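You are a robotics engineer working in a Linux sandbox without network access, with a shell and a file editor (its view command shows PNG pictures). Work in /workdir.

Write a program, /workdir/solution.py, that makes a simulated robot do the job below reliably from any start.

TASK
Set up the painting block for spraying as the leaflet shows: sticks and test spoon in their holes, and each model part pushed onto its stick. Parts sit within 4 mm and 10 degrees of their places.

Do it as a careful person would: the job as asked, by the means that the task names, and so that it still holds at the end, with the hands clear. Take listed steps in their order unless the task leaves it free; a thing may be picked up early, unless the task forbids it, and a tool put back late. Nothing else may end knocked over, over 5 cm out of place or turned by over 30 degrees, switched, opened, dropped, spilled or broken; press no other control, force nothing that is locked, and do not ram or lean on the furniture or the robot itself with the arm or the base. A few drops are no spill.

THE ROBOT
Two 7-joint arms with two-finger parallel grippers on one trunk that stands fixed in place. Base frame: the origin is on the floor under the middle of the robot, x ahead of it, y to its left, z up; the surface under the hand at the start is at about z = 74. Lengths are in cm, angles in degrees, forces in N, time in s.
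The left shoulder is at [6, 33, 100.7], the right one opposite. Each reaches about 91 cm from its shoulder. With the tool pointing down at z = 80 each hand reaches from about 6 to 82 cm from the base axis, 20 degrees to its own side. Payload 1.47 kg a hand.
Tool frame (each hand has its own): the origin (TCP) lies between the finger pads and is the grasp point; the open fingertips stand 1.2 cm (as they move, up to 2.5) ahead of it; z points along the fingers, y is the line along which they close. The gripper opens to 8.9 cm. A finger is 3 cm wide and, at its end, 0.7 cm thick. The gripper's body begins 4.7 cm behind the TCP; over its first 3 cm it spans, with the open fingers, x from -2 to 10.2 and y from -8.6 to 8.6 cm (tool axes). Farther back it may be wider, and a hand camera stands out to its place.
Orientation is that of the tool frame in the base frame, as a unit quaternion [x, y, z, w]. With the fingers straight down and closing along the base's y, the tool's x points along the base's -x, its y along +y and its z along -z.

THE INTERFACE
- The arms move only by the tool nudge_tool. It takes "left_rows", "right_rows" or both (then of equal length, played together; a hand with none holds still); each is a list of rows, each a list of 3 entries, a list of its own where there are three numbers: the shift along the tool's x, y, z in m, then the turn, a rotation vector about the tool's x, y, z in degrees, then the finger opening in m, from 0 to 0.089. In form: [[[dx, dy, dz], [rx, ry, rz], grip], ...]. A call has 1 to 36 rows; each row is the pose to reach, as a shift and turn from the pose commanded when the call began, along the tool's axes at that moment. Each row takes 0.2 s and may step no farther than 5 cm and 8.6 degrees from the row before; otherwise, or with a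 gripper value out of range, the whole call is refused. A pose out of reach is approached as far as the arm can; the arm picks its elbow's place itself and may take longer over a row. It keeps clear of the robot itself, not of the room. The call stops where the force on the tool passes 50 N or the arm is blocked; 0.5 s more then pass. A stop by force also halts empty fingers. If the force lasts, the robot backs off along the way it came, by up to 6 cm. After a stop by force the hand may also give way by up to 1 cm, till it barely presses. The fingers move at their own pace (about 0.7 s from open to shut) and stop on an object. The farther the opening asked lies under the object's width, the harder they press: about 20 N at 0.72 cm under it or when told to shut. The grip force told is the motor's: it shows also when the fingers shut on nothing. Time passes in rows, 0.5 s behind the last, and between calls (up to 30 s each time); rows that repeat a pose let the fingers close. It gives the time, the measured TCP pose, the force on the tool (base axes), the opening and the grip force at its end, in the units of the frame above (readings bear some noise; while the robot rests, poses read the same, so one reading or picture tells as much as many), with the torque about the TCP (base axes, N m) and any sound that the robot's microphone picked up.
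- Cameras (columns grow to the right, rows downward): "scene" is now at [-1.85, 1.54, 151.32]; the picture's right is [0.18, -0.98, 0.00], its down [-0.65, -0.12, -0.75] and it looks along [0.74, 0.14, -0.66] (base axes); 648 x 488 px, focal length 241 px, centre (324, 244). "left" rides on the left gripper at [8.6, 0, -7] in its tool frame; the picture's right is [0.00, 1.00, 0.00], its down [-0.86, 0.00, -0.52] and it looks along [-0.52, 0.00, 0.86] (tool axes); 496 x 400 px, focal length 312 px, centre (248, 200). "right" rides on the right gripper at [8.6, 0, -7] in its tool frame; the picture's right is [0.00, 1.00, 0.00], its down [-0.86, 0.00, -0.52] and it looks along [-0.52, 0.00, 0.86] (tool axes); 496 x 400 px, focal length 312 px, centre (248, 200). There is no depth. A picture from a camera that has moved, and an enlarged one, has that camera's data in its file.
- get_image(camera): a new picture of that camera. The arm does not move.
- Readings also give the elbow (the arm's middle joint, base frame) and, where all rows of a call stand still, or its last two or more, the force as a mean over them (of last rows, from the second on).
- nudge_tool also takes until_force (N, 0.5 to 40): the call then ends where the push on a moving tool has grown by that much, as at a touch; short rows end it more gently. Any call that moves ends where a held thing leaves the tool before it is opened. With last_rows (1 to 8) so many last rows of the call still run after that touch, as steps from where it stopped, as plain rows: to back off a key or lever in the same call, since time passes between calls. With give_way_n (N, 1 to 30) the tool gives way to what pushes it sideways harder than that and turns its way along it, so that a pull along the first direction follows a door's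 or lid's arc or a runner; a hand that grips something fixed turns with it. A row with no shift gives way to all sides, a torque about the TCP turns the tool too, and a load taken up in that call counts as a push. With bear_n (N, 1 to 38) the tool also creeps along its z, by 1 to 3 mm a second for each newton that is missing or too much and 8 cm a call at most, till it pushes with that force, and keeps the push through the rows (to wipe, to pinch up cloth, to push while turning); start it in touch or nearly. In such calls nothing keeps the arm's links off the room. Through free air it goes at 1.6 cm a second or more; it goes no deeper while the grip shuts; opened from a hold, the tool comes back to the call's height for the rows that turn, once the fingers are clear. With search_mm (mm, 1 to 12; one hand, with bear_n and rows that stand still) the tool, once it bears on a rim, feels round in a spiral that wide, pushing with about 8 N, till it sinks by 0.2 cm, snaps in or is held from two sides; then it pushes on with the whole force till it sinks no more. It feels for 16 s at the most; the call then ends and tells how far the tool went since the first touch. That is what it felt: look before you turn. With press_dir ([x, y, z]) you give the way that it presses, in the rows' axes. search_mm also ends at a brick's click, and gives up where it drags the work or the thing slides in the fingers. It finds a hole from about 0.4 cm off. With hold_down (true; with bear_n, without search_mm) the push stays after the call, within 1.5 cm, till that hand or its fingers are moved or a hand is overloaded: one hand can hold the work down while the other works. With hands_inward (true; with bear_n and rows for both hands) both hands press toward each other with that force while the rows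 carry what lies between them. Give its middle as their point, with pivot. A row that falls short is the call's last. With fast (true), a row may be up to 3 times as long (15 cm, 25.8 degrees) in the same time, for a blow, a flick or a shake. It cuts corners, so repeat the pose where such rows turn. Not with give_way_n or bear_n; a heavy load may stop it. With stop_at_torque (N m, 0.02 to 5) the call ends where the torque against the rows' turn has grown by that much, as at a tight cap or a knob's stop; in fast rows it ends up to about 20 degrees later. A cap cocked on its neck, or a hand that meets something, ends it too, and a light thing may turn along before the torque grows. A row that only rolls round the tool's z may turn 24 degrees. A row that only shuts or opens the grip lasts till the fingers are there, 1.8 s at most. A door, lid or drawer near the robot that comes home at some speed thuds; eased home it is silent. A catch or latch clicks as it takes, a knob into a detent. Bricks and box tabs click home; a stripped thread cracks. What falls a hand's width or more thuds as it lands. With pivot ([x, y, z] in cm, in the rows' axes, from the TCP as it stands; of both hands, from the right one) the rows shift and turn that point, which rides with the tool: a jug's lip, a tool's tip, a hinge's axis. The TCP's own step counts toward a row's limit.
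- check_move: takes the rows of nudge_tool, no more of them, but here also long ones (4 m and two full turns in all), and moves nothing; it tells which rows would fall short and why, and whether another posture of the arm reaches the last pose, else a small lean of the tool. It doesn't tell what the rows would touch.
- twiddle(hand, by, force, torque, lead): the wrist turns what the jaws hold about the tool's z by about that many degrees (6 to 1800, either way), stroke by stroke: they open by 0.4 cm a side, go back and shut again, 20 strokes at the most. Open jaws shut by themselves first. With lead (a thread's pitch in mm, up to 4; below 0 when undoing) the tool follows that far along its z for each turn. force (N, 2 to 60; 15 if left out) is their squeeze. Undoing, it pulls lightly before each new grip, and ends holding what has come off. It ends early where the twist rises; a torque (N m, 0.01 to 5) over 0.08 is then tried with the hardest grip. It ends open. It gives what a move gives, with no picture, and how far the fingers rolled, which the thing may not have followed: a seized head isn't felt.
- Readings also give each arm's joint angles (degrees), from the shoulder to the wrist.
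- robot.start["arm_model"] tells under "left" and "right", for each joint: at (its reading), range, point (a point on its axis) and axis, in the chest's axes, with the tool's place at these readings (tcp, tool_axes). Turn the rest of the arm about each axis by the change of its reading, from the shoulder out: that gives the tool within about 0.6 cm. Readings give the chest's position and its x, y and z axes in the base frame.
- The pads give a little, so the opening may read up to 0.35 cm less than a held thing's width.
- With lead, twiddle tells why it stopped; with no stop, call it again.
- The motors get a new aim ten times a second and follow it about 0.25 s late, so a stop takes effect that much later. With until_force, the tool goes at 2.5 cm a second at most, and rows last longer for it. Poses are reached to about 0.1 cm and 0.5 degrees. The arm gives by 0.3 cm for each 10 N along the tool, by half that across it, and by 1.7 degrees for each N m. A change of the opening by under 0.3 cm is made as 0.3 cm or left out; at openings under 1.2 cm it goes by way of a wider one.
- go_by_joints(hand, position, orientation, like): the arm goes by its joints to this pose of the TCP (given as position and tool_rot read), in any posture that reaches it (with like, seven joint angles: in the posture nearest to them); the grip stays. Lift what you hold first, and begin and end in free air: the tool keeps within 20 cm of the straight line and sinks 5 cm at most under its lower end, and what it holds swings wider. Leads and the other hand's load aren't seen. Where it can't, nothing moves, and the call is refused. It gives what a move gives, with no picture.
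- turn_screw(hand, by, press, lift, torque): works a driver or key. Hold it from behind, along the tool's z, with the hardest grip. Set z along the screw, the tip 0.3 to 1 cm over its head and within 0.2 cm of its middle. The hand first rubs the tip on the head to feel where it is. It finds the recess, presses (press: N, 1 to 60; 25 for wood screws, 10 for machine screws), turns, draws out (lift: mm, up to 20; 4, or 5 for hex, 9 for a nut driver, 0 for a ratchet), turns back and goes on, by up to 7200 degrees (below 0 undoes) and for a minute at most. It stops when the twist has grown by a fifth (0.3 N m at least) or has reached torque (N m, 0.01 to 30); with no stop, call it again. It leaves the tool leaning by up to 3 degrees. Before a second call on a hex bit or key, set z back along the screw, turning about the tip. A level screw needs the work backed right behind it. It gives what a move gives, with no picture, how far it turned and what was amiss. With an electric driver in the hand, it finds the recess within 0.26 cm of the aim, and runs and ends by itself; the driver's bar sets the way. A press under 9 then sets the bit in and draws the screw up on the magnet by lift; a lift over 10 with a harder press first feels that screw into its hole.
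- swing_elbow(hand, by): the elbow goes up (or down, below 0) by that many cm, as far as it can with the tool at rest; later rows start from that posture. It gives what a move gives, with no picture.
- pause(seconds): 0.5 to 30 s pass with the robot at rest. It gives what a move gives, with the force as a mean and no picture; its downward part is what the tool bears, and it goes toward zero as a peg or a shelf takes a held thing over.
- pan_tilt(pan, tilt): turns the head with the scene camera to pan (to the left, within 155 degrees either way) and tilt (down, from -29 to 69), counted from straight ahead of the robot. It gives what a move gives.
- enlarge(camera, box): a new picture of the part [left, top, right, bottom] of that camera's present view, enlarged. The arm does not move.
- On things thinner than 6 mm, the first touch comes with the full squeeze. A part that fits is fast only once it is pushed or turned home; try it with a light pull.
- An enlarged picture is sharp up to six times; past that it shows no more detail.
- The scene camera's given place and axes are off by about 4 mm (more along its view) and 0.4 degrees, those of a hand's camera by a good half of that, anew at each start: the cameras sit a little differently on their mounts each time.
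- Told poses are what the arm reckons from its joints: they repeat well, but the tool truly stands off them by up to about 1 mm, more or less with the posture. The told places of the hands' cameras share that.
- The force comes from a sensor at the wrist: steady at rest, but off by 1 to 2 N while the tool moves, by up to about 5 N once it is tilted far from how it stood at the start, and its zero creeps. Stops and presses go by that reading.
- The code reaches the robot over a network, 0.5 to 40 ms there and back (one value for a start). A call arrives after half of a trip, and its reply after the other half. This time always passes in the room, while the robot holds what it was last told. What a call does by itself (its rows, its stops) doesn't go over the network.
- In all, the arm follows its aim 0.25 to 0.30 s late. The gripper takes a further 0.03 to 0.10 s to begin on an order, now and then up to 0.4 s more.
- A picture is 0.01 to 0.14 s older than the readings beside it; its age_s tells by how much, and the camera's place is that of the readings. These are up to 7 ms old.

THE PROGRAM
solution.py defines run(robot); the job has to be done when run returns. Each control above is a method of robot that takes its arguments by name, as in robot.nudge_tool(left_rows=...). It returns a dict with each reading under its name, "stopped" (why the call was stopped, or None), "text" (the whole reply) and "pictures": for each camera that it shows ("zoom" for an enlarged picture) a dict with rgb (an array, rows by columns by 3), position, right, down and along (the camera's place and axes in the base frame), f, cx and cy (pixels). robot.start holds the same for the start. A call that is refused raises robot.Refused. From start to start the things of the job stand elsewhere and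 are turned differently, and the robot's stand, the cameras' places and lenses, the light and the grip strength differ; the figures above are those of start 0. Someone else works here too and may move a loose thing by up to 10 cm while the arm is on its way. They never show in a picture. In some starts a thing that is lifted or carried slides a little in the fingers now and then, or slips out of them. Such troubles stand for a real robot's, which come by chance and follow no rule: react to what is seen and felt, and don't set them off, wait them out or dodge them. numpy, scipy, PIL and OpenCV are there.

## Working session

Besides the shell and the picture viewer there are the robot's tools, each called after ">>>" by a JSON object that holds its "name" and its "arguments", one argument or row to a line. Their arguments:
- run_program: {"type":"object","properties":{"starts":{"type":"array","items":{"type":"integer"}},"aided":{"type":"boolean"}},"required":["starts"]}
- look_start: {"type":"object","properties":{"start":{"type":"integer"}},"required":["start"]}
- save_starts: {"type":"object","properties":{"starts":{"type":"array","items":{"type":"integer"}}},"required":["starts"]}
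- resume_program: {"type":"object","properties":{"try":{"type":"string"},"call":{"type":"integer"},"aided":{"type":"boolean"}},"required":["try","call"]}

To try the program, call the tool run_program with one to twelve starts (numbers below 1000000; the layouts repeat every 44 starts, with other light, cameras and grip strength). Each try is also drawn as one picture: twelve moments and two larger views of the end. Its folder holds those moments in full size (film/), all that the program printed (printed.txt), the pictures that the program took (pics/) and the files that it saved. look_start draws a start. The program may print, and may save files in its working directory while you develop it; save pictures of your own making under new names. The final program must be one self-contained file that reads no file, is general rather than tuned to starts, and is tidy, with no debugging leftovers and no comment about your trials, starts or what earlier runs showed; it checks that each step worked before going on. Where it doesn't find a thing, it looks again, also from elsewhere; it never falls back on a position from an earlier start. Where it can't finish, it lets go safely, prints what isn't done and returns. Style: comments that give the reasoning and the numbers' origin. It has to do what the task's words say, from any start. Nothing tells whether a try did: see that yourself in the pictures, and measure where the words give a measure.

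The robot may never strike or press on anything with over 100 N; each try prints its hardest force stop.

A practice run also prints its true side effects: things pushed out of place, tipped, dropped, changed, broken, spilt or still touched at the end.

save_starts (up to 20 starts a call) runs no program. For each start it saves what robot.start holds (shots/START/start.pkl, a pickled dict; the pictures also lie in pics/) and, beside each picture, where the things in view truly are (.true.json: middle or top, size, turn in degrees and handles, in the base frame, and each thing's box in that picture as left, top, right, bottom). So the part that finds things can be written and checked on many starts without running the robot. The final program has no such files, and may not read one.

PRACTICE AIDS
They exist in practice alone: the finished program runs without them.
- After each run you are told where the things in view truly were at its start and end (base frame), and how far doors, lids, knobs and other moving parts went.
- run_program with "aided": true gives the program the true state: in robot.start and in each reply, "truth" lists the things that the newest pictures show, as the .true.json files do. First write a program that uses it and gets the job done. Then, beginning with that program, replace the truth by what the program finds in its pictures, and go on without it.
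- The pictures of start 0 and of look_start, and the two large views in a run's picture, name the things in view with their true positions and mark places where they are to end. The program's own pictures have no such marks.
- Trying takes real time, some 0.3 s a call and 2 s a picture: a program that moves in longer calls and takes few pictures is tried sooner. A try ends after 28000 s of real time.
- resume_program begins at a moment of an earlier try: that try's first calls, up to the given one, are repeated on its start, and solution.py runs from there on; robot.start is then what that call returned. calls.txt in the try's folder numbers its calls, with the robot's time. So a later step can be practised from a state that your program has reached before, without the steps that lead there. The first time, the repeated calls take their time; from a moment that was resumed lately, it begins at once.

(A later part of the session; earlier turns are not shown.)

```bash
cd /workdir/dev && ls -la . src && wc -l src/*.py && cat build.sh ed.py && cat src/00* src/10_shapes.py
```

```text
.:
total 272
drwxr-xr-x 4 agent agent  4096 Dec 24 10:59 .
drwxr-xr-x 8 agent agent  4096 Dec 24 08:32 ..
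-rw-r--r-- 1 agent agent 13211 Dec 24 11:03 a.py
-rwxr-xr-x 1 agent agent   153 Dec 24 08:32 build.sh
-rw-r--r-- 1 agent agent  1063 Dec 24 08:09 e1.py
-rw-r--r-- 1 agent agent   589 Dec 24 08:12 e2.py
-rw-r--r-- 1 agent agent  1215 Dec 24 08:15 e3.py
-rw-r--r-- 1 agent agent  1086 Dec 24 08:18 e4.py
-rw-r--r-- 1 agent agent   987 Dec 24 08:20 e5.py
-rw-r--r-- 1 agent agent   722 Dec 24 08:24 e6.py
-rw-r--r-- 1 agent agent   870 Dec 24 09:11 e7.py
-rw-r--r-- 1 agent agent   909 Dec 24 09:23 e8.py
-rw-r--r-- 1 agent agent   792 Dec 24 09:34 e9.py
-rw-r--r-- 1 agent agent   446 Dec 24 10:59 ed.py
-rw-r--r-- 1 agent agent  2845 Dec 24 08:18 kin0.py
-rw-r--r-- 1 agent agent  1294 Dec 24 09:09 lg.py
-rw-r--r-- 1 agent agent  3887 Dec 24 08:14 lib0.py
-rw-r--r-- 1 agent agent  2951 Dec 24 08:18 m1.py
-rw-r--r-- 1 agent agent  1879 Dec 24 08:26 m2.py
-rw-r--r-- 1 agent agent  2488 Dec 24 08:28 m3.py
-rw-r--r-- 1 agent agent   691 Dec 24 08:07 mont.py
-rw-r--r-- 1 agent agent   932 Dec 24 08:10 ortho.py
-rw-r--r-- 1 agent agent  3930 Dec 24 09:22 shape.py
-rwxr-xr-x 1 agent agent   241 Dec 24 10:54 sm.sh
-rw-r--r-- 1 agent agent 89523 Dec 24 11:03 sol.py
-rw-r--r-- 1 agent agent  2117 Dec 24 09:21 spoon.py
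drwxr-xr-x 2 agent agent  4096 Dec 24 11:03 src
drwxr-xr-x 2 agent agent  4096 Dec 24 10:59 src_v2
-rw-r--r-- 1 agent agent  1931 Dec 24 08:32 t1.py
-rw-r--r-- 1 agent agent   738 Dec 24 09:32 t10.py
-rw-r--r-- 1 agent agent   833 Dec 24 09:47 t11.py
-rw-r--r-- 1 agent agent  2037 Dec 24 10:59 t12.py
-rw-r--r-- 1 agent agent   850 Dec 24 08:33 t2.py
-rw-r--r-- 1 agent agent  1558 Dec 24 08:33 t3.py
-rw-r--r-- 1 agent agent  2429 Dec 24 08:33 t4.py
-rw-r--r-- 1 agent agent   749 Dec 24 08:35 t5.py
-rw-r--r-- 1 agent agent  1262 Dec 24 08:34 t6.py
-rw-r--r-- 1 agent agent  2163 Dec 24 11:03 t7.py
-rw-r--r-- 1 agent agent  1425 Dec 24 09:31 t8.py
-rw-r--r-- 1 agent agent  1314 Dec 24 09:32 t9.py
-rw-r--r-- 1 agent agent   488 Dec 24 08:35 tu.py
-rw-r--r-- 1 agent agent  1749 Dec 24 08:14 u.py
-rw-r--r-- 1 agent agent  6206 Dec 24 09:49 wrap.py

src:
total 108
drwxr-xr-x 2 agent agent  4096 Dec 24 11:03 .
drwxr-xr-x 4 agent agent  4096 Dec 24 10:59 ..
-rw-r--r-- 1 agent agent 11464 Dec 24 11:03 10_shapes.py
-rw-r--r-- 1 agent agent 13625 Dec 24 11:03 20_vision.py
-rw-r--r-- 1 agent agent  7917 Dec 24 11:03 30_find.py
-rw-r--r-- 1 agent agent  3918 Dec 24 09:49 40_room.py
-rw-r--r-- 1 agent agent 13108 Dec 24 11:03 50_arm.py
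-rw-r--r-- 1 agent agent  6008 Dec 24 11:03 60_plan.py
-rw-r--r-- 1 agent agent 20330 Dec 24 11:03 70_bench.py
-rw-r--r-- 1 agent agent 13153 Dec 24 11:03 80_job.py
  267 src/10_shapes.py
  287 src/20_vision.py
  162 src/30_find.py
   80 src/40_room.py
  253 src/50_arm.py
  102 src/60_plan.py
  418 src/70_bench.py
  284 src/80_job.py
 1853 total
#!/bin/bash
# build.sh [extra files...]
cd /workdir; cat dev/src/*.py > dev/sol.py; cat dev/sol.py "$@" > solution.py; python3 -m py_compile solution.py
def sub(f, *pairs):
    s = open('/workdir/dev/' + f).read()
    for a, b in zip(pairs[::2], pairs[1::2]):
        assert s.count(a) == 1, (s.count(a), a)
        s = s.replace(a, b)
    open('/workdir/dev/' + f, 'w').write(s)
def between(f, a, b, new):
    s = open('/workdir/dev/' + f).read()
    assert s.count(a) == 1, a
    i = s.index(a); j = s.index(b, i + 1) if b else len(s)
    open('/workdir/dev/' + f, 'w').write(s[:i] + new + s[j:])
"""Sets up the painting block for spraying, in the order of its leaflet.

Things are found by fitting the outlines of simple solid models to the pictures:
roughly with the head camera, finely with the camera of the hand that works.
Lengths are in cm, angles in degrees, forces in N; a pose is a 4 x 4 matrix.
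"""
import copy
import functools
import itertools
from collections import Counter, namedtuple

import cv2
import numpy as np
from scipy.spatial import ConvexHull
from scipy.spatial.transform import Rotation

TABLE = 74.0  # height of the work surface, from the robot's description
X, Y, Z = np.eye(3)


# --------------------------------------------------------------------- poses

def shift(by):
    by = np.asarray(by, float)
    pose = np.zeros(by.shape[:-1] + (4, 4)) + np.eye(4)
    pose[..., :3, 3] = by
    return pose


def turn(axis, degrees=1.0):
    vector = np.asarray(degrees, float)[..., None] * axis
    pose = shift(0 * vector)
    matrices = Rotation.from_rotvec(vector.reshape(-1, 3), degrees=True).as_matrix()
    pose[..., :3, :3] = matrices.reshape(vector.shape + (3,))
    return pose


def motion(values):
    """The pose for a shift and a rotation vector, given as six numbers."""
    return shift(values[:3]) @ turn(values[3:6])


def upright(x, y, z, yaw=0.0):
    return shift([x, y, z]) @ turn(Z, yaw)


def about(point, change):
    """A change of pose, with its turn taken about a point."""
    return shift(point) @ change @ shift(-point)


def apply(pose, points):
    """Points given in a pose's frame, in the frame that the pose is given in."""
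    return np.asarray(points, float) @ pose[:3, :3].T + pose[:3, 3]


def origin(pose):
    return pose[..., :3, 3]


def yaw_of(pose):
    return np.degrees(np.arctan2(pose[1, 0], pose[0, 0]))


def lean_of(pose):
    return np.degrees(np.arccos(np.clip(pose[2, 2], -1, 1)))


def stands(pose):
    return lean_of(pose) < 20


def rotvec(pose):
    return Rotation.from_matrix(pose[..., :3, :3]).as_rotvec(degrees=True)


def wrap(degrees):
    return (degrees + 180) % 360 - 180


def length(vectors):
    return np.linalg.norm(vectors, axis=-1)


inverse = np.linalg.inv


# -------------------------------------------------------------------- shapes
# All sizes of the things were measured in enlarged pictures of them.

class Solid:
    """A convex piece of a thing. Its tone is a key of TONES, or 'mask' if it only hides others."""

    def __init__(self, points, tone=None):
        hull = ConvexHull(points)
        self.points = hull.points[hull.vertices]
        self.planes = np.unique(hull.equations.round(5), axis=0)
        self.middle = (self.points.min(0) + self.points.max(0)) / 2
        self.radius = length(self.points - self.middle).max()
        self.tone = tone


def lathe(profile, tone=None, pose=np.eye(4)):
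    """The solid that a list of (height, radius) sweeps round the z axis."""
    angles = np.radians(np.arange(0, 360, 15))
    points = [(r * np.cos(a), r * np.sin(a), h) for h, r in profile for a in angles]
    return Solid(apply(pose, points), tone)


def rod(radius, bottom, top, tone=None, at=(0, 0)):
    return lathe([(bottom, radius), (top, radius)], tone, shift([*at, 0]))


def box(xs, ys, zs, tone=None):
    return Solid(list(itertools.product(xs, ys, zs)), tone)


def stick_solids(top, colour):
    """The ends are pieces of their own, so that they weigh enough in a fit."""
    return [rod(.65, 3.6, 6.0, colour), rod(.3, .4, top - .4, 'wood'),
            lathe([(0, .13), (.36, .3), (.5, .3)], 'wood'),
            lathe([(top - .5, .3), (top - .15, .3), (top, .2)], 'wood')]


def spoon_solids():
    sections = ((7.7, .33, .04, -.22), (8.3, .8, .18, -.27), (9.4, 1.2, .28, -.35),
                (10.65, 1.03, .26, -.31), (11.42, .48, .09, -.2))  # height, half width, rim, keel
    bowl = [(side * x, y, h) for h, w, rim, keel in sections
            for x, y in ((w, rim), (w, rim - .1), (0, keel)) for side in (1, -1)]
    return [Solid(bowl, 'grey'), rod(.3, .4, 8.0, 'grey'), lathe([(0, .13), (.36, .3), (.5, .3)], 'grey')]


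def hole_marks(at, top, ring=None):
    """The mouth of a hole, and the coloured ring round it."""
    return [rod(.31, top + .01, top + .02, 'dark', at)] + ([rod(.86, top, top + .01, ring, at)] if ring else [])


# A way to hold a thing: the point between the pads, the width there, the lowest height that the
# pads may cover, how much less it is liked, and the turn from closing along the thing's y.
Hold = namedtuple('Hold', 'point width floor cost spin', defaults=(0, 0))


class Kind:
    """A kind of thing. Its frame has the origin at the middle of its lower end and z up; a tank's
    tail and the width of the spoon's bowl lie along x. Its first solid is its bulk.

    `falls` are the turns (axis, degrees) in which it may come to rest; `socket` is how deep
    a stick goes into it, None for what goes into a hole itself."""

    def __init__(self, name, solids, holds, falls, socket=None, keyed=False):
        self.name, self.holds, self.socket, self.keyed = name, holds, socket, keyed
        self.solids = solids + (hole_marks((0, 0), solids[0].points[:, 2].min() - .02) if socket else [])
        self.points = np.vstack([solid.points for solid in solids])
        self.height = self.points[:, 2].max()
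        self.size = 2 * length(self.points - self.height / 2 * Z).max()
        self.stances = [self.settled(turn(*fall) @ shift(-solids[0].middle * Z), 0) for fall in falls]
        self.flat_stances = [stance for stance, (_, angle) in zip(self.stances, falls) if angle % 90 == 0]

    def lowest(self, pose):
        """The height of the lowest point. A tank has a flat to stand on, which its solid leaves out."""
        return pose[2, 3] if stands(pose) else apply(pose, self.points)[:, 2].min()

    def on_end(self, pose):
        """Whether it is round and has its axis upright, so that its turn doesn't matter."""
        return not self.keyed and abs(pose[2, 2]) > .94

    def settled(self, pose, level):
        return shift((level - self.lowest(pose)) * Z) @ pose


BY_COLLAR = Hold(5.3 * Z, 1.3, 3.0, 5)
ENDS_AND_SIDE = ((Y, 0), (Y, 90), (Y, 180))
SLANTS = (0, *range(20, 161, 10))  # a long thing may drop into a hole, lean on something or lie flat

TALL = Kind('tall stick', stick_solids(12.5, 'red'),
            [Hold(8.9 * Z, .6, 8.4), Hold(9.5 * Z, .6, 6.3, 3), BY_COLLAR], [(Y, a) for a in SLANTS])
SHORT = Kind('short stick', stick_solids(8.5, 'yellow'),
             [Hold(7.1 * Z, .6, 6.25), Hold(7.3 * Z, .6, 6.6, .7), Hold(7.45 * Z, .6, 6.95, 1.4), BY_COLLAR],
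             [(Y, a) for a in SLANTS])
SPOON = Kind('test spoon', spoon_solids(),
             [Hold(9.6 * Z, .63, 8.3), Hold(10 * Z, .63, 9.1, 1.6), Hold(10.4 * Z, .63, 9.95, 3.3),
              Hold(9.6 * Z, 2.35, 8.3, 4, 90), Hold(9.6 * Z, 2.35, 7, 6, 90), Hold(5.3 * Z, .6, 3.0, 9, 90)],
             [(side * X, a) for a in SLANTS for side in (1, -1)][1:], keyed=True)
TANK = Kind('drop tank', [
    lathe([(-3.85, .21), (-3.45, .7), (-2.5, 1.08), (-1.43, 1.17), (1.06, 1.17), (2.53, .73), (3.88, .12)],
          'olive', shift(1.06 * Z) @ turn(Y, 90)),
    rod(.28, 2.1, 2.35, None, (-1.27, 0))],
    [Hold(1.06 * Z + x * X, 2.32, .2, 3 * abs(x)) for x in (0, -1.1, 1.1)] + [Hold(1.06 * Z, 7.73, .15, 7, 90)],
    [(X, roll) for roll in range(0, 360, 30)], 1.6, keyed=True)
COWLING = Kind('cowling', [
    lathe([(0, 1.9), (1.52, 1.9), (2.3, 1.48)], 'grey'),
    rod(1.25, 2.3, 2.31, 'dark'),
    lathe([(2.3, .44), (2.5, .3)], 'white')], [Hold(.9 * Z, 3.8, .2)], ENDS_AND_SIDE, 1.6)
WHEEL = Kind('wheel', [
    lathe([(0, 1.3), (.28, 1.7), (1.17, 1.7), (1.47, 1.3)], 'dark'),
    lathe([(1.47, .9), (1.57, .8)], 'white')], [Hold(.72 * Z, 3.4, .2)], ENDS_AND_SIDE, 1.1)
SPINNER = Kind('spinner', [
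    lathe([(0, 1.3), (1.12, 1.3), (2.0, 1.0), (2.66, .5), (2.8, .08)], 'white')],
    [Hold(.7 * Z, 2.6, .2)], ((Y, 0), (Y, 90), (Y, 109)), 1.6)
PARTS = (TANK, COWLING, WHEEL, SPINNER)
KINDS = (TALL, SHORT, SPOON) + PARTS

# The block's frame: origin on the table under its middle, x toward the white hole.
BLOCK_TOP, BLOCK_HOLE_DEPTH = 3.6, 2.8
RED_HOLES = [(u, 3.0) for u in (-10.0, -4.2, 1.6, 7.4)]
YELLOW_HOLES = [(u, -3.0) for u, _ in RED_HOLES]
WHITE_HOLE = (11.2, 0.0)
RINGS = ([(at, 'red') for at in RED_HOLES] + [(at, 'yellow') for at in YELLOW_HOLES]
         + [(WHITE_HOLE, 'white')])
BLOCK = [box((-12.9, 12.9), (-5.7, 5.7), (0, 1.6), 'dark'),
         box((-12.6, 12.6), (-5.4, 5.4), (1.6, BLOCK_TOP), 'wood')]
BLOCK += [mark for at, tone in RINGS for mark in hole_marks(at, BLOCK_TOP, tone)]

# The stand holds the sticks and the spoon in 3 x 3 holes.
STAND_TOP, STAND_HOLE_DEPTH, PITCH = 2.6, 2.0, 4.2
STAND_HOLES = ([(TALL, (PITCH * i, PITCH * j)) for i, j in ((1, 0), (1, 1), (0, 1), (-1, 1))]
               + [(SHORT, (PITCH * i, PITCH * j)) for i, j in ((1, -1), (0, -1), (-1, -1), (-1, 0))]
               + [(SPOON, (0, 0))])
STAND = [box((-6, 6), (-6, 6), (0, STAND_TOP - .02)),
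         box((-6, 6), (-6, 6), (STAND_TOP - .02, STAND_TOP))]
STAND += [mark for _, at in STAND_HOLES for mark in hole_marks(at, STAND_TOP)]

# The leaflet is an A3 card that leans back by 30 degrees; origin at the middle of its foot.
LEAFLET = [Solid(apply(turn(Y, 30), box((0, .1), (-21, 21), (0, 29.7)).points), 'white')]


# The hand, in the tool frame. Its camera's place is that of the robot's description.
WIDE = 8.88
HAND_CAMERA = np.array([[0, -.8557, -.5175, 8.6], [1, 0, 0, 0], [0, -.5175, .8557, -7], [0, 0, 0, 1]])
DOWN = np.diag([-1.0, 1, -1, 1])
PAD_HALF, PAD_CORNER, PAD_THICK, TIP, PALM = 1.6, .4, .7, 2.5, -4.7


def fingertip(opening):
    """How far the fingertips stand ahead of the TCP: they swing back as they open."""
    return np.interp(opening, (2.5, 5, WIDE), (TIP, 2.4, 1.2))


def finger_boxes(opening):
    """(xs, ys, zs) of the pad, its backing, the knuckle and the links of both fingers."""
    tip, half = fingertip(opening), opening / 2
    pieces = [(PAD_HALF, (half, half + PAD_THICK), (tip - 3.75, tip)),
              (.85, (half + PAD_THICK, half + 1.2), (tip - 3.75, tip - 1)),
              (1.4, (half + .3, half + 1.7), (tip - 5.4, tip - 3.6)),
              (.8, (half + .3, half + 3.4), (tip - 6.0, tip - 4.8)),
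              (.8, (half + .3, min(half + 5, 8.6)), (-8, tip - 6.0))]
    return [((-x, x), sorted(side * y for y in ys), zs) for x, ys, zs in pieces for side in (1, -1)]


BODY_BOXES = [((-2, 2.7), (-5.1, 5.1), (-8, PALM)), ((-3.5, 3.7), (-5.1, 5.1), (-15, -8)),
              ((-5.5, -3), (-1.7, 1.7), (-11.6, -8)), ((3.5, 8), (-1.2, 1.2), (-12, -8.5)),
              ((7.3, 10.8), (-1.3, 1.3), (-9.6, -6.3))]


def open_fingertips():
    """The exact ends of the wide open fingers: a plate with round corners under a smaller rubber
    pad. Masks cover where they join the rest of the hand."""
    layers = ((0, .12, .27), (.2, 0, .37), (.69, 0, .37))  # depth, inset, corner radius
    solids = []
    for side in (1, -1):
        points = [(end * (1.58 - inset - r + r * np.cos(a)), side * (WIDE / 2 + depth), z)
                  for depth, inset, r in layers for end in (1, -1) for a in np.radians([0, 30, 60, 90])
                  for z in (-2.4, 1.2 - inset - r + r * np.sin(a))]
        solids += [Solid(points, 'dark'),
                   box((-1.7, 1.7), (4.4 * side, 5.3 * side), (-2.6, -1.6), 'mask'),
                   box((-1.7, 1.7), (4.6 * side, 5.3 * side), (-2.6, -.3), 'mask')]
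    return solidscat: 'src/00*': No such file or directory
```

```bash
cd /workdir/dev && cat src/20_vision.py
```

```text
# ------------------------------------------------------------------ pictures

def ramp(value, low, high):
    return np.clip((value - low) / (high - low), 0, 1)


def greyness(rg, gb):
    return ramp(np.hypot(rg, gb), .55, .35)


# How well a spot suits a colour, from 0 to 1, given log(R/G), log(G/B) and the log of how
# much brighter it is than the other side of the edge. Ratios don't depend on the exposure,
# and the ramps are wide enough for the cameras' colour casts.
TONES = {
    None: lambda rg, gb, step: 1 + 0 * rg,
    'red': lambda rg, gb, step: ramp(rg - np.maximum(gb, 0), .12, .3),
    'yellow': lambda rg, gb, step: ramp(gb - 1.5 * np.abs(rg), .05, .3),
    'wood': lambda rg, gb, step: ramp(rg + gb, 0, .15),
    'olive': lambda rg, gb, step: ramp(gb - rg, .08, .2) * ramp(gb, -.04, .06) * ramp(rg, -.55, -.35),
    'white': lambda rg, gb, step: greyness(rg, gb) * ramp(step, -.25, .2),
    'grey': lambda rg, gb, step: greyness(rg, gb),
    'dark': lambda rg, gb, step: ramp(step, 0, -.2),
}


class Camera:
    """A pinhole camera. `hiding` lists the (solids, pose) that may cover things from it."""

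    def __init__(self, pose, f, centre, size, hiding=()):
        self.pose, self.f, self.hiding = pose, f, list(hiding)
        self.centre, self.size = np.asarray(centre, float), np.asarray(size)
        self.eye, self.axes = origin(pose), pose[:3, :3].T

    def project(self, points):
        local = (points - self.eye) @ self.axes.T
        return self.centre + self.f * local[..., :2] / np.maximum(local[..., 2:], .5)

    def scale(self, point):
        """Pixels per cm at a point."""
        return self.f / max((point - self.eye) @ self.axes[2], .5)

    def on_plane(self, pixels, point, normal=Z):
        rays = (pixels - self.centre) / self.f @ self.axes[:2] + self.axes[2]
        return self.eye + rays * ((point - self.eye) @ normal / (rays @ normal))[..., None]

    def shows(self, pixels):
        return np.all((pixels >= 3) & (pixels <= self.size - 3), axis=-1)


class View(Camera):
    """A picture with the camera that took it."""

    def __init__(self, raw, pose, f, centre, hiding=()):
        super().__init__(pose, f, centre, raw.shape[1::-1], hiding)
        self.raw = raw
        self.rgb = cv2.GaussianBlur(raw.astype(np.float32), (0, 0), .7)

    @classmethod
    def of(cls, picture, mount=np.eye(4)):
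        """`mount` leads from the camera's told pose to its true one."""
        pose = shift(picture['position'])
        pose[:3, :3] = np.transpose([picture['right'], picture['down'], picture['along']])
        return cls(np.ascontiguousarray(picture['rgb']), pose @ mount, picture['f'],
                   (picture['cx'], picture['cy']))

    def shrunk(self, factor):
        if factor > .8:
            return self
        raw = cv2.resize(self.raw, None, fx=factor, fy=factor, interpolation=cv2.INTER_AREA)
        return View(raw, self.pose, self.f * factor, self.centre * factor, self.hiding)

    def moved(self, change):
        """The same picture, had the camera and all that it saw stood elsewhere."""
        hiding = [(solids, change @ pose) for solids, pose in self.hiding]
        return View(self.raw, change @ self.pose, self.f, self.centre, hiding)

    def behind(self, bodies):
        view = copy.copy(self)
        view.hiding = self.hiding + bodies
        return view

    def sample(self, pixels):
        """The colours at a 2-d array of places in the picture (a pixel's middle is at +0.5)."""
        return cv2.remap(self.rgb, (pixels - .5).astype(np.float32), None, cv2.INTER_LINEAR,
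                         borderMode=cv2.BORDER_REPLICATE)


def ratios(rgb):
    logs = np.log(rgb + 8)  # the offset keeps the grain of dark areas from counting as colour
    return logs[..., 0] - logs[..., 1], logs[..., 1] - logs[..., 2], logs.mean(-1)


def contrast(change, rgb):
    """The size of a change of colour. Hue counts more than brightness, which shading alters."""
    r, g, b = np.moveaxis(change, -1, 0)
    size = np.sqrt(((r + g + b) / 3) ** 2 + 3 * (r - g) ** 2 + 3 * (g - b) ** 2)
    return size / (rgb.mean(-1) + 40)


def covered(eye, points, bodies):
    """Which points lie behind or inside one of the (solids, pose), seen from the eye."""
    hidden = np.zeros(len(points), bool)
    for solids, pose in bodies:
        back = inverse(pose)
        start, rays = apply(back, eye), (points - eye) @ back[:3, :3].T
        reach = length(rays)
        rays = rays / reach[:, None]
        for solid in solids:
            to_middle = solid.middle - start
            near = np.flatnonzero(to_middle @ to_middle - (rays @ to_middle) ** 2 < solid.radius ** 2)
            if len(near):
                # Clip each ray by the solid's faces, drawn in a little so that it can't hide itself.
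                gap = solid.planes[:, :3] @ start + solid.planes[:, 3] + .004
                rate = rays[near] @ solid.planes[:, :3].T + 1e-9
                enter = np.where(rate < 0, -gap / rate, 0).max(1)
                leave = np.where(rate > 0, -gap / rate, np.inf).min(1)
                hidden[near] |= enter < np.minimum(leave, reach[near] - .05)
    return hidden


Outline = namedtuple('Outline', 'points pixels normals piece seen')


def outline(view, solids, pose):
    """Points along the visible outline of each solid, and the share of it that is in view."""
    points, normals, piece = [], [], []
    for index, solid in enumerate(solids):
        if solid.tone == 'mask':
            continue
        corners = apply(pose, solid.points)
        pixels = view.project(corners)
        ring = cv2.convexHull(pixels.astype(np.float32), returnPoints=False)[:, 0]
        ring = np.append(ring, ring[0])
        sides = np.diff(pixels[ring], axis=0)
        run = np.append(0, np.cumsum(length(sides)))
        count = int(np.clip(4 * np.sqrt(run[-1]), 8, 120))  # small pieces get more than their share
        at = (np.arange(count) + .5) * run[-1] / count
        side = np.clip(np.searchsorted(run, at) - 1, 0, len(sides) - 1)
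        size = length(sides[side])[:, None] + 1e-9
        part = (at - run[side])[:, None] / size
        points.append(corners[ring[side]] * (1 - part) + corners[ring[side + 1]] * part)
        normals.append(sides[side][:, ::-1] * [1, -1] / size)
        piece.append(np.full(count, index))
    points, normals, piece = map(np.concatenate, (points, normals, piece))
    pixels = view.project(points)
    outer = ~covered(view.eye, points, [(solids, pose)])
    keep = outer & view.shows(pixels) & ~covered(view.eye, points, view.hiding)
    return Outline(points[keep], pixels[keep], normals[keep], piece[keep],
                   keep.sum() / max(outer.sum(), 1))


def support(view, solids, edge, moves=np.zeros((1, 2))):
    """For each move of an outline in the picture and each of its points: how clearly an edge
    runs there in the right direction with the right colour inside, from 0 to 1."""
    at = edge.pixels + moves[:, None]
    across, along = 1.6 * edge.normals, 1.6 * edge.normals[:, ::-1] * [1, -1]
    inner, outer = view.sample(at - across), view.sample(at + across)
    mean = (inner + outer) / 2
    clear = contrast(inner - outer, mean) - contrast(view.sample(at - along) - view.sample(at + along), mean)
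    clear = np.maximum(clear, 0)
    result = clear / (clear + .08)  # .08 is a few times the grain
    rg, gb, light = ratios(inner)
    step = light - ratios(outer)[2]
    for index in np.unique(edge.piece):
        own = edge.piece == index
        result[:, own] *= TONES[solids[index].tone](rg[:, own], gb[:, own], step[:, own])
    return result


def in_sight(edge):
    """Whether enough of an outline is in view to judge by, from 0 to 1."""
    return max(ramp(edge.seen, .1, .4), ramp(len(edge.points), 60, 120))


def score(view, solids, pose):
    """How well a picture bears out a thing at a pose; a thing mostly out of view counts less."""
    view = view.shrunk(20 / view.scale(origin(pose)))
    edge = outline(view, solids, pose)
    return support(view, solids, edge).mean() * in_sight(edge) if len(edge.points) else 0.0


def search(view, solids, poses, reach, normal=Z, detail=12):
    """Slides each pose up to `reach` along a plane, in a picture of `detail` pixels per cm;
    returns the best score and its pose."""
    view = view.shrunk(detail / view.scale(apply(poses[0], solids[0].middle)))
    best = (0.0, poses[0])
    for pose in poses:
        edge = outline(view, solids, pose)
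        if len(edge.points) > 10:
            middle = apply(pose, solids[0].middle)
            steps = int(np.ceil(reach * view.scale(middle) / 2))
            moves = 2.0 * np.mgrid[-steps:steps + 1, -steps:steps + 1].reshape(2, -1).T
            scores = support(view, solids, edge, moves).mean(1) * in_sight(edge)
            if scores.max() > best[0]:
                moved = view.on_plane(view.project(middle) + moves[scores.argmax()], middle, normal)
                best = (scores.max(), shift(moved - middle) @ pose)
    return best


def edge_offsets(view, solids, edge, reach):
    """How far along its normal the likeliest edge lies from each outline point, and its weight."""
    steps = np.arange(-np.ceil(reach) - 2.5, np.ceil(reach) + 2.6, .5)
    colours = view.sample(edge.pixels[:, None] + steps[:, None] * edge.normals[:, None])
    inner, outer, steps = colours[:, :-8], colours[:, 8:], steps[4:-4]
    strength = contrast(colours[:, 3:-5] - colours[:, 5:-3], colours.mean(1, keepdims=True))
    before, after = np.roll(strength, 1, 1), np.roll(strength, -1, 1)
    weight = (strength >= before) * (strength > after) * strength ** 2 / (strength ** 2 + .05 ** 2)
    weight[:, [0, -1]] = 0
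    rg, gb, light = ratios(inner)
    step = light - ratios(outer)[2]
    for index in np.unique(edge.piece):
        own = edge.piece == index
        weight[own] *= .15 + .85 * TONES[solids[index].tone](rg[own], gb[own], step[own])
    pick = np.arange(len(weight)), (weight * np.exp(-(steps / reach) ** 2)).argmax(1)
    bend = np.maximum(2 * strength - before - after, 1e-6)[pick]
    return steps[pick[1]] + np.clip(.25 * (after - before)[pick] / bend, -.25, .25), weight[pick]


def adjust(scenes, state, spread, reach):
    """Draws outlines onto the edges within `reach` of them by changing a vector of unknowns.

    A scene is (view, solids, function from the unknowns to the solids' pose); `spread` tells
    how far from zero each unknown is expected to be."""
    spread = np.maximum(spread, 1e-4)
    for narrowing in (1, 1, .6, .4, .25, .2):
        matrix, pull = np.diag(spread ** -2.0), -state / spread ** 2
        for view, solids, posed in scenes:
            pose = posed(state)
            edge = outline(view, solids, pose)
            if len(edge.points) < 10:
                continue
            scale = view.scale(edge.points.mean(0))
            window = max(reach * narrowing * scale, 1.5)
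            offsets, weight = edge_offsets(view, solids, edge, window)
            # An edge is good to half a pixel and a model to 0.2 mm, but neighbouring points
            # share their errors, so about five of them count as one.
            weight /= 5 * (.5 ** 2 + (.02 * scale) ** 2) * (1 + (2.5 * offsets / window) ** 2)
            own = apply(inverse(pose), edge.points)
            slopes = np.array([((view.project(apply(posed(state + step), own)) - edge.pixels)
                                * edge.normals).sum(1) / .01 for step in .01 * np.eye(len(state))])
            matrix += (slopes * weight) @ slopes.T
            pull += (slopes * weight) @ offsets
        state = state + np.linalg.solve(matrix, pull)
    return state


def fit(views, solids, pose, spread, frame=None, prior=None, reach=.3):
    """Refines a pose. `spread` is how far it may be from `prior`, along and about `frame`'s axes."""
    prior = pose if prior is None else prior
    frame = shift(origin(prior)) if frame is None else frame
    rest = inverse(frame) @ prior
    change = inverse(frame) @ pose @ inverse(rest)

    def posed(state):
        return frame @ motion(state) @ rest

    scenes = [(view, solids, posed) for view in views]
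    return posed(adjust(scenes, np.append(origin(change), rotvec(change)), spread, reach))


def evidence(views, solids, pose):
    """A finer measure than score, to choose between fits: the share of the outline that has a clear
    edge within about 0.3 mm, over the quarter that chance gives. What is hidden earns nothing."""
    total = 0
    for view in views:
        edge = outline(view, solids, pose)
        if len(edge.points) >= 10:
            window = max(.05 * view.scale(edge.points.mean(0)), 1.5)
            offsets, weight = edge_offsets(view, solids, edge, window)
            total += (np.mean(weight * np.exp(-2 * (offsets / window) ** 2)) - .25) * edge.seen
    return total / len(views)


def likeliest(views, solids, poses, count):
    return sorted(poses, key=lambda pose: -sum(score(view, solids, pose) for view in views))[:count]


def best_fit(views, solids, prior, spread, frame, starts):
    """Like fit, but from the likeliest few of several starts (motions in `frame`), since a fit
    may catch on the wrong side of a thin stick or on the dots of the cardboard."""
    poses = [frame @ motion(np.array(start, float)) @ inverse(frame) @ prior for start in starts]
    small = [view.shrunk(20 / view.scale(origin(prior))) for view in views]
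    poses = [fit(views, solids, pose, spread, frame, prior, .15)
             for pose in [prior] + likeliest(small, solids, poses, 4)]
    return max(poses, key=lambda pose: evidence(views, solids, pose))
```

```bash
cd /workdir/dev && cat src/30_find.py src/40_room.py
```

```text
# ------------------------------------------------------------ finding things

ON_TABLE = (1, 1, .03, 0, 0, 10)  # spread for a thing that stands flat: it can only slide and turn
CELL = .2  # cell size of the maps of the table


def grid(xs, ys, height=0.0):
    cells = np.mgrid[xs[0]:xs[1]:CELL, ys[0]:ys[1]:CELL]
    return np.dstack([*cells, np.full(cells.shape[1:], TABLE + height)])


def redrawn(view, points):
    """The picture as a map: the colours of a grid's points, and which of them are in view."""
    pixels = view.project(points)
    return view.sample(pixels), view.shows(pixels)


def find_mat(view):
    """The middle of the blue cutting mat (36 x 60) that lies most nearly ahead of the robot."""
    points = grid((15, 110), (-60, 80))
    rgb, shown = redrawn(view, points)
    rg, gb, _ = ratios(cv2.GaussianBlur(rgb, (0, 0), 1.5))
    blue = (shown & (rg + gb < -.12) & (gb < -.05)).astype(np.uint8)
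    blue = cv2.morphologyEx(blue, cv2.MORPH_OPEN, np.ones((7, 7)))
    count, labels, stats, _ = cv2.connectedComponentsWithStats(blue)
    mats = []
    for label in range(1, count):
        if stats[label, cv2.CC_STAT_AREA] * CELL ** 2 > 700:
            own = points[labels == label]
            # The near and the right edge are the ones that nothing tall hides.
            near, right = np.percentile(own[:, :2], 1, axis=0)
            mats.append(np.array([near + 17.7, right + 29.2, TABLE]))
    return min(mats, key=lambda middle: abs(middle[1]), default=None)


def find_pattern(view, mat, spots, height):
    """The pose on the mat at which a pattern of coloured spots, all at one height, fits best."""
    points = grid(mat[0] + np.array([-34, 38]), mat[1] + np.array([-44, 44]), height)
    rgb, shown = redrawn(view, points)
    maps = {}
    for tone in {tone for _, tone in spots}:
        suits = (TONES[tone](*ratios(rgb)) * shown).astype(np.float32)
        # A spot is more of its colour than its surroundings.
        maps[tone] = np.sqrt(np.maximum(cv2.GaussianBlur(suits, (0, 0), 2.5) - cv2.blur(suits, (21, 21)), 0))
    best = (-1, None)
    for yaw in range(0, 360, 3):
        total = 0
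        for at, tone in spots:
            cells = np.round(apply(turn(Z, yaw), [*at, 0])[:2] / CELL).astype(int)
            total = total + np.roll(maps[tone], -cells, (0, 1))
        if total.max() > best[0]:
            best = (total.max(), upright(*points.reshape(-1, 3)[total.argmax(), :2], TABLE, yaw))
    return best[1]


def find_block(view, mat):
    pose = fit([view], BLOCK, find_pattern(view, mat, RINGS[:8], BLOCK_TOP), ON_TABLE, reach=.5)
    return score(view, BLOCK, pose), pose


def find_stand(view, mat):
    collars = [(at, kind.solids[0].tone) for kind, at in STAND_HOLES[:8]]
    height = STAND_TOP - STAND_HOLE_DEPTH + TALL.solids[0].middle[2]
    pose = fit([view], STAND[:2], find_pattern(view, mat, collars, height), ON_TABLE, reach=.5)
    return score(view, STAND[:2], pose), pose


def find_leaflet(view, mat):
    """The leaflet stands along the far edge of the mat."""
    view = view.shrunk(3 / view.scale(mat))
    _, pose = search(view, LEAFLET, [shift(mat + 19 * X) @ turn(Z, a) for a in range(-8, 9)], 6)
    return fit([view], LEAFLET, pose, ON_TABLE, reach=1)


def odd_spots(view, surface):
    """The points of a grid over which something about as big as a part differs from its surroundings."""
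    rgb, shown = redrawn(view, surface + Z)
    ground = cv2.medianBlur(rgb.astype(np.uint8), 45).astype(np.float32)
    odd = cv2.GaussianBlur((ramp(contrast(rgb - ground, ground), .1, .3) * shown).astype(np.float32), (0, 0), 4)
    points = surface[::2, ::2].reshape(-1, 3)
    odd = odd[::2, ::2].ravel() * ~covered(view.eye, points + Z, view.hiding)
    spots = []
    while odd.max() > .35 and len(spots) < 120:
        spots.append(points[odd.argmax()])
        odd[length(points - spots[-1]) < 2.4] = 0
    return spots


def headings(kind, stance):
    """A stance turned every way, in steps that move the thing's ends by about 1 cm."""
    return turn(Z, np.arange(0, 360, 360 if kind.on_end(stance) else 15 if kind.size < 8 else 8)) @ stance


def find_loose(view, spots, kind, stances):
    """(score, pose) of whatever looks like a kind in one of the stances near one of the spots."""
    found = []
    for spot, stance in itertools.product(spots, stances):
        rough, pose = search(view, kind.solids, shift(spot) @ headings(kind, stance), 2, detail=8)
        if rough > .4:
            pose = fit([view], kind.solids, pose, ON_TABLE)
            # Seen from afar, the spoon's bowl passes for a spinner that stands behind it.
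            if not covered(view.eye, apply(pose, [kind.solids[0].middle]), view.hiding):
                found.append((score(view, kind.solids, pose), pose))
    return sorted(found, key=lambda item: -item[0])


def find_fallen(views, kind, point):
    """The pose of a thing that has its bulk near a point, from pictures taken from several sides:
    the first tells on which ray it lies, the others where on that ray and in which stance."""
    solids, bulk = kind.solids, kind.solids[0].middle
    small = [view.shrunk(10 / view.scale(point)) for view in views]
    for reach in (4, 1):
        ray = (point - views[0].eye) / length(point - views[0].eye)
        along = shift(np.arange(-1.5 * reach, 1.5 * reach, .3)[:, None] * ray)
        poses = []
        for stance in kind.stances:
            starts = shift(point - apply(stance, bulk)) @ headings(kind, stance)
            poses += likeliest(small[1:], solids, along @ search(small[0], solids, starts, reach)[1], 1)
        poses = [fit(views, solids, pose, (1, 1, 1, 10, 10, 10), shift(apply(pose, bulk)), reach=.4)
                 for pose in likeliest(small, solids, poses, 12 // reach)]
        pose = max(poses, key=lambda pose: evidence(views, solids, pose))
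        point = apply(pose, bulk)
    if abs(pose[2, 2]) > .94:  # it stands on an end
        return about(point, turn(np.degrees(np.cross(pose[:3, 2], np.sign(pose[2, 2]) * Z)))) @ pose
    # A round thing is given a level y axis, along which the fingers can close.
    return pose if kind.keyed else pose @ turn(Z, np.degrees(np.arctan2(pose[2, 1], pose[2, 0])))


def find_mount(shots, block):
    """The true pose of a hand camera within its told one, and the block's pose.

    `shots` are (view, tool pose) with the open fingertips and the block in sight. The fingertips
    give the camera's place to a few tenths of a mm, the block from several sides its turn."""
    tips = open_fingertips()
    scenes, guesses = [], []
    for view, tool in shots:
        near = View(view.raw, view.pose, view.f, view.centre)
        depths = [shift(view.axes[2] * depth) @ tool for depth in np.arange(-1.1, 1.2, .1)]
        _, found = search(near, tips, depths, .8, view.axes[2], 30)
        guesses.append(view.axes @ (origin(found) - origin(tool)))
        scenes.append((near, tips, lambda state, view=view, tool=tool: as_told(view, state) @ tool))
    state = np.append(np.median(guesses, 0), np.zeros(9))
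    first = as_told(shots[0][0], state)
    block = inverse(first) @ refind(shots[0][0], BLOCK, first @ block, 3)[1]
    for view, _ in shots:
        scenes.append((view, BLOCK, lambda state, view=view: as_told(view, state) @ block @ motion(state[6:])))
    state = adjust(scenes, state, (.3, .3, .5, .25, .25, .25, 1, 1, .1, 0, 0, 2), .25)
    return inverse(motion(state)), block @ motion(state[6:])


def as_told(view, state):
    """How the room seems moved to a camera that is off its told pose by the first six unknowns."""
    return view.pose @ motion(state) @ inverse(view.pose)


def refind(view, solids, pose, reach):
    """The score and pose of a thing that stands flat within `reach` of where it was."""
    _, pose = search(view, solids, [pose], reach)
    pose = fit([view], solids, pose, ON_TABLE)
    return score(view, solids, pose), pose


# ------------------------------------------------------------ room for a hand
# A hand comes and goes from above, so an obstacle is a column from the table up to its top.

def columns(bodies):
    """Columns round the (solids, pose): middle, direction, half length and width, corner radius, top."""
    rows = []
    for solids, pose in bodies:
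        for solid in solids:
            points = apply(pose, solid.points)
            rounded, top = len(points) > 8, points[:, 2].max()
            for depth, lower in ((.5, 0), (99, .4)) if rounded else ((99, 0),):  # round things taper upward
                middle, size, angle = cv2.minAreaRect(points[points[:, 2] > top - depth, :2].astype(np.float32))
                radius = rounded * min(size) / 2
                rows.append((*middle, np.radians(angle), size[0] / 2 - radius, size[1] / 2 - radius,
                             radius, top - lower))
    return rows


def beside(points, column):
    """The level distance of points from a column."""
    x, y, angle, half_a, half_b, radius, _ = column
    dx, dy = points[..., 0] - x, points[..., 1] - y
    a = np.abs(dx * np.cos(angle) + dy * np.sin(angle)) - half_a
    b = np.abs(dy * np.cos(angle) - dx * np.sin(angle)) - half_b
    return np.sqrt(np.maximum(a, 0) ** 2 + np.maximum(b, 0) ** 2) - radius


def clearance(points, radii, obstacles, enough=2.0):
    """For each set of balls (sets by balls by 3), the least gap to the obstacles."""
    gaps, obstacles = np.full(len(points), enough), np.reshape(obstacles, (-1, 7))
    for first in range(0, len(radii), 50):  # a few neighbouring balls come near few columns
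        some, radius = points[:, first:first + 50], radii[first:first + 50]
        low, high = some.min(1), some.max(1)
        reach = enough + radius.max()
        near = beside((low + high)[:, None] / 2, obstacles.T) < length((high - low)[:, None, :2]) / 2 + reach
        near &= low[:, 2:] < obstacles[:, 6] + reach
        for index in np.flatnonzero(near.any(0)):
            sets, column = near[:, index], obstacles[index]
            aside, over = np.maximum(beside(some[sets], column), 0), np.maximum(some[sets, :, 2] - column[6], 0)
            gaps[sets] = np.minimum(gaps[sets], (np.sqrt(aside ** 2 + over ** 2) - radius).min(1))
    return gaps


@functools.lru_cache
def hand_solids(opening):
    return [box(*sides) for sides in finger_boxes(opening)]


@functools.lru_cache
def hand_balls(opening):
    """Balls over the hand's surface in the tool frame. Its bulk gets a margin, its fingers none."""
    points, radii = [], []
    for boxes, spacing, radius in ((finger_boxes(opening), .8, 0), (BODY_BOXES, 1.5, .3)):
        for sides in boxes:
            lines = [np.linspace(a, b, int(np.ceil((b - a) / spacing)) + 1) for a, b in sides]
            grid = np.array(list(itertools.product(*lines)))
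            grid = grid[np.any((grid == grid.min(0)) | (grid == grid.max(0)), axis=1)]
            points.append(grid)
            radii.append(np.full(len(grid), float(radius)))
    return np.concatenate(points), np.concatenate(radii)


def spread_over(poses, points):
    """The points of a frame for each of many poses of it."""
    return points @ poses[:, :3, :3].transpose(0, 2, 1) + origin(poses)[:, None]


def leaflet_steps(pose):
    """A leaflet as a flight of steps, so that a hand may reach in before its slope."""
    return [box((x, x + 1), (-21, 21), (0, (x + 1) * np.sqrt(3))) for x in range(15)], pose


def neighbouring_work(mat):
    """The paint rack kit on the right of the mat: bottles, the rack's base and steps, its leaflet."""
    kit = [box((-16, -2), (-70, -36.2), (0, 5.2)), box((-15.5, -2.5), (-70, -36.7), (0, 7.7)),
           box((-.3, 18.3), (-70, -35.7), (0, 1.2))]
    kit += [box((x, x + 3), (-70, -37.3), (0, 6.8 + .45 * x)) for x in range(0, 18, 3)]
    return [(kit, shift(mat)), leaflet_steps(shift(mat + [19, -63, 0]))]
```

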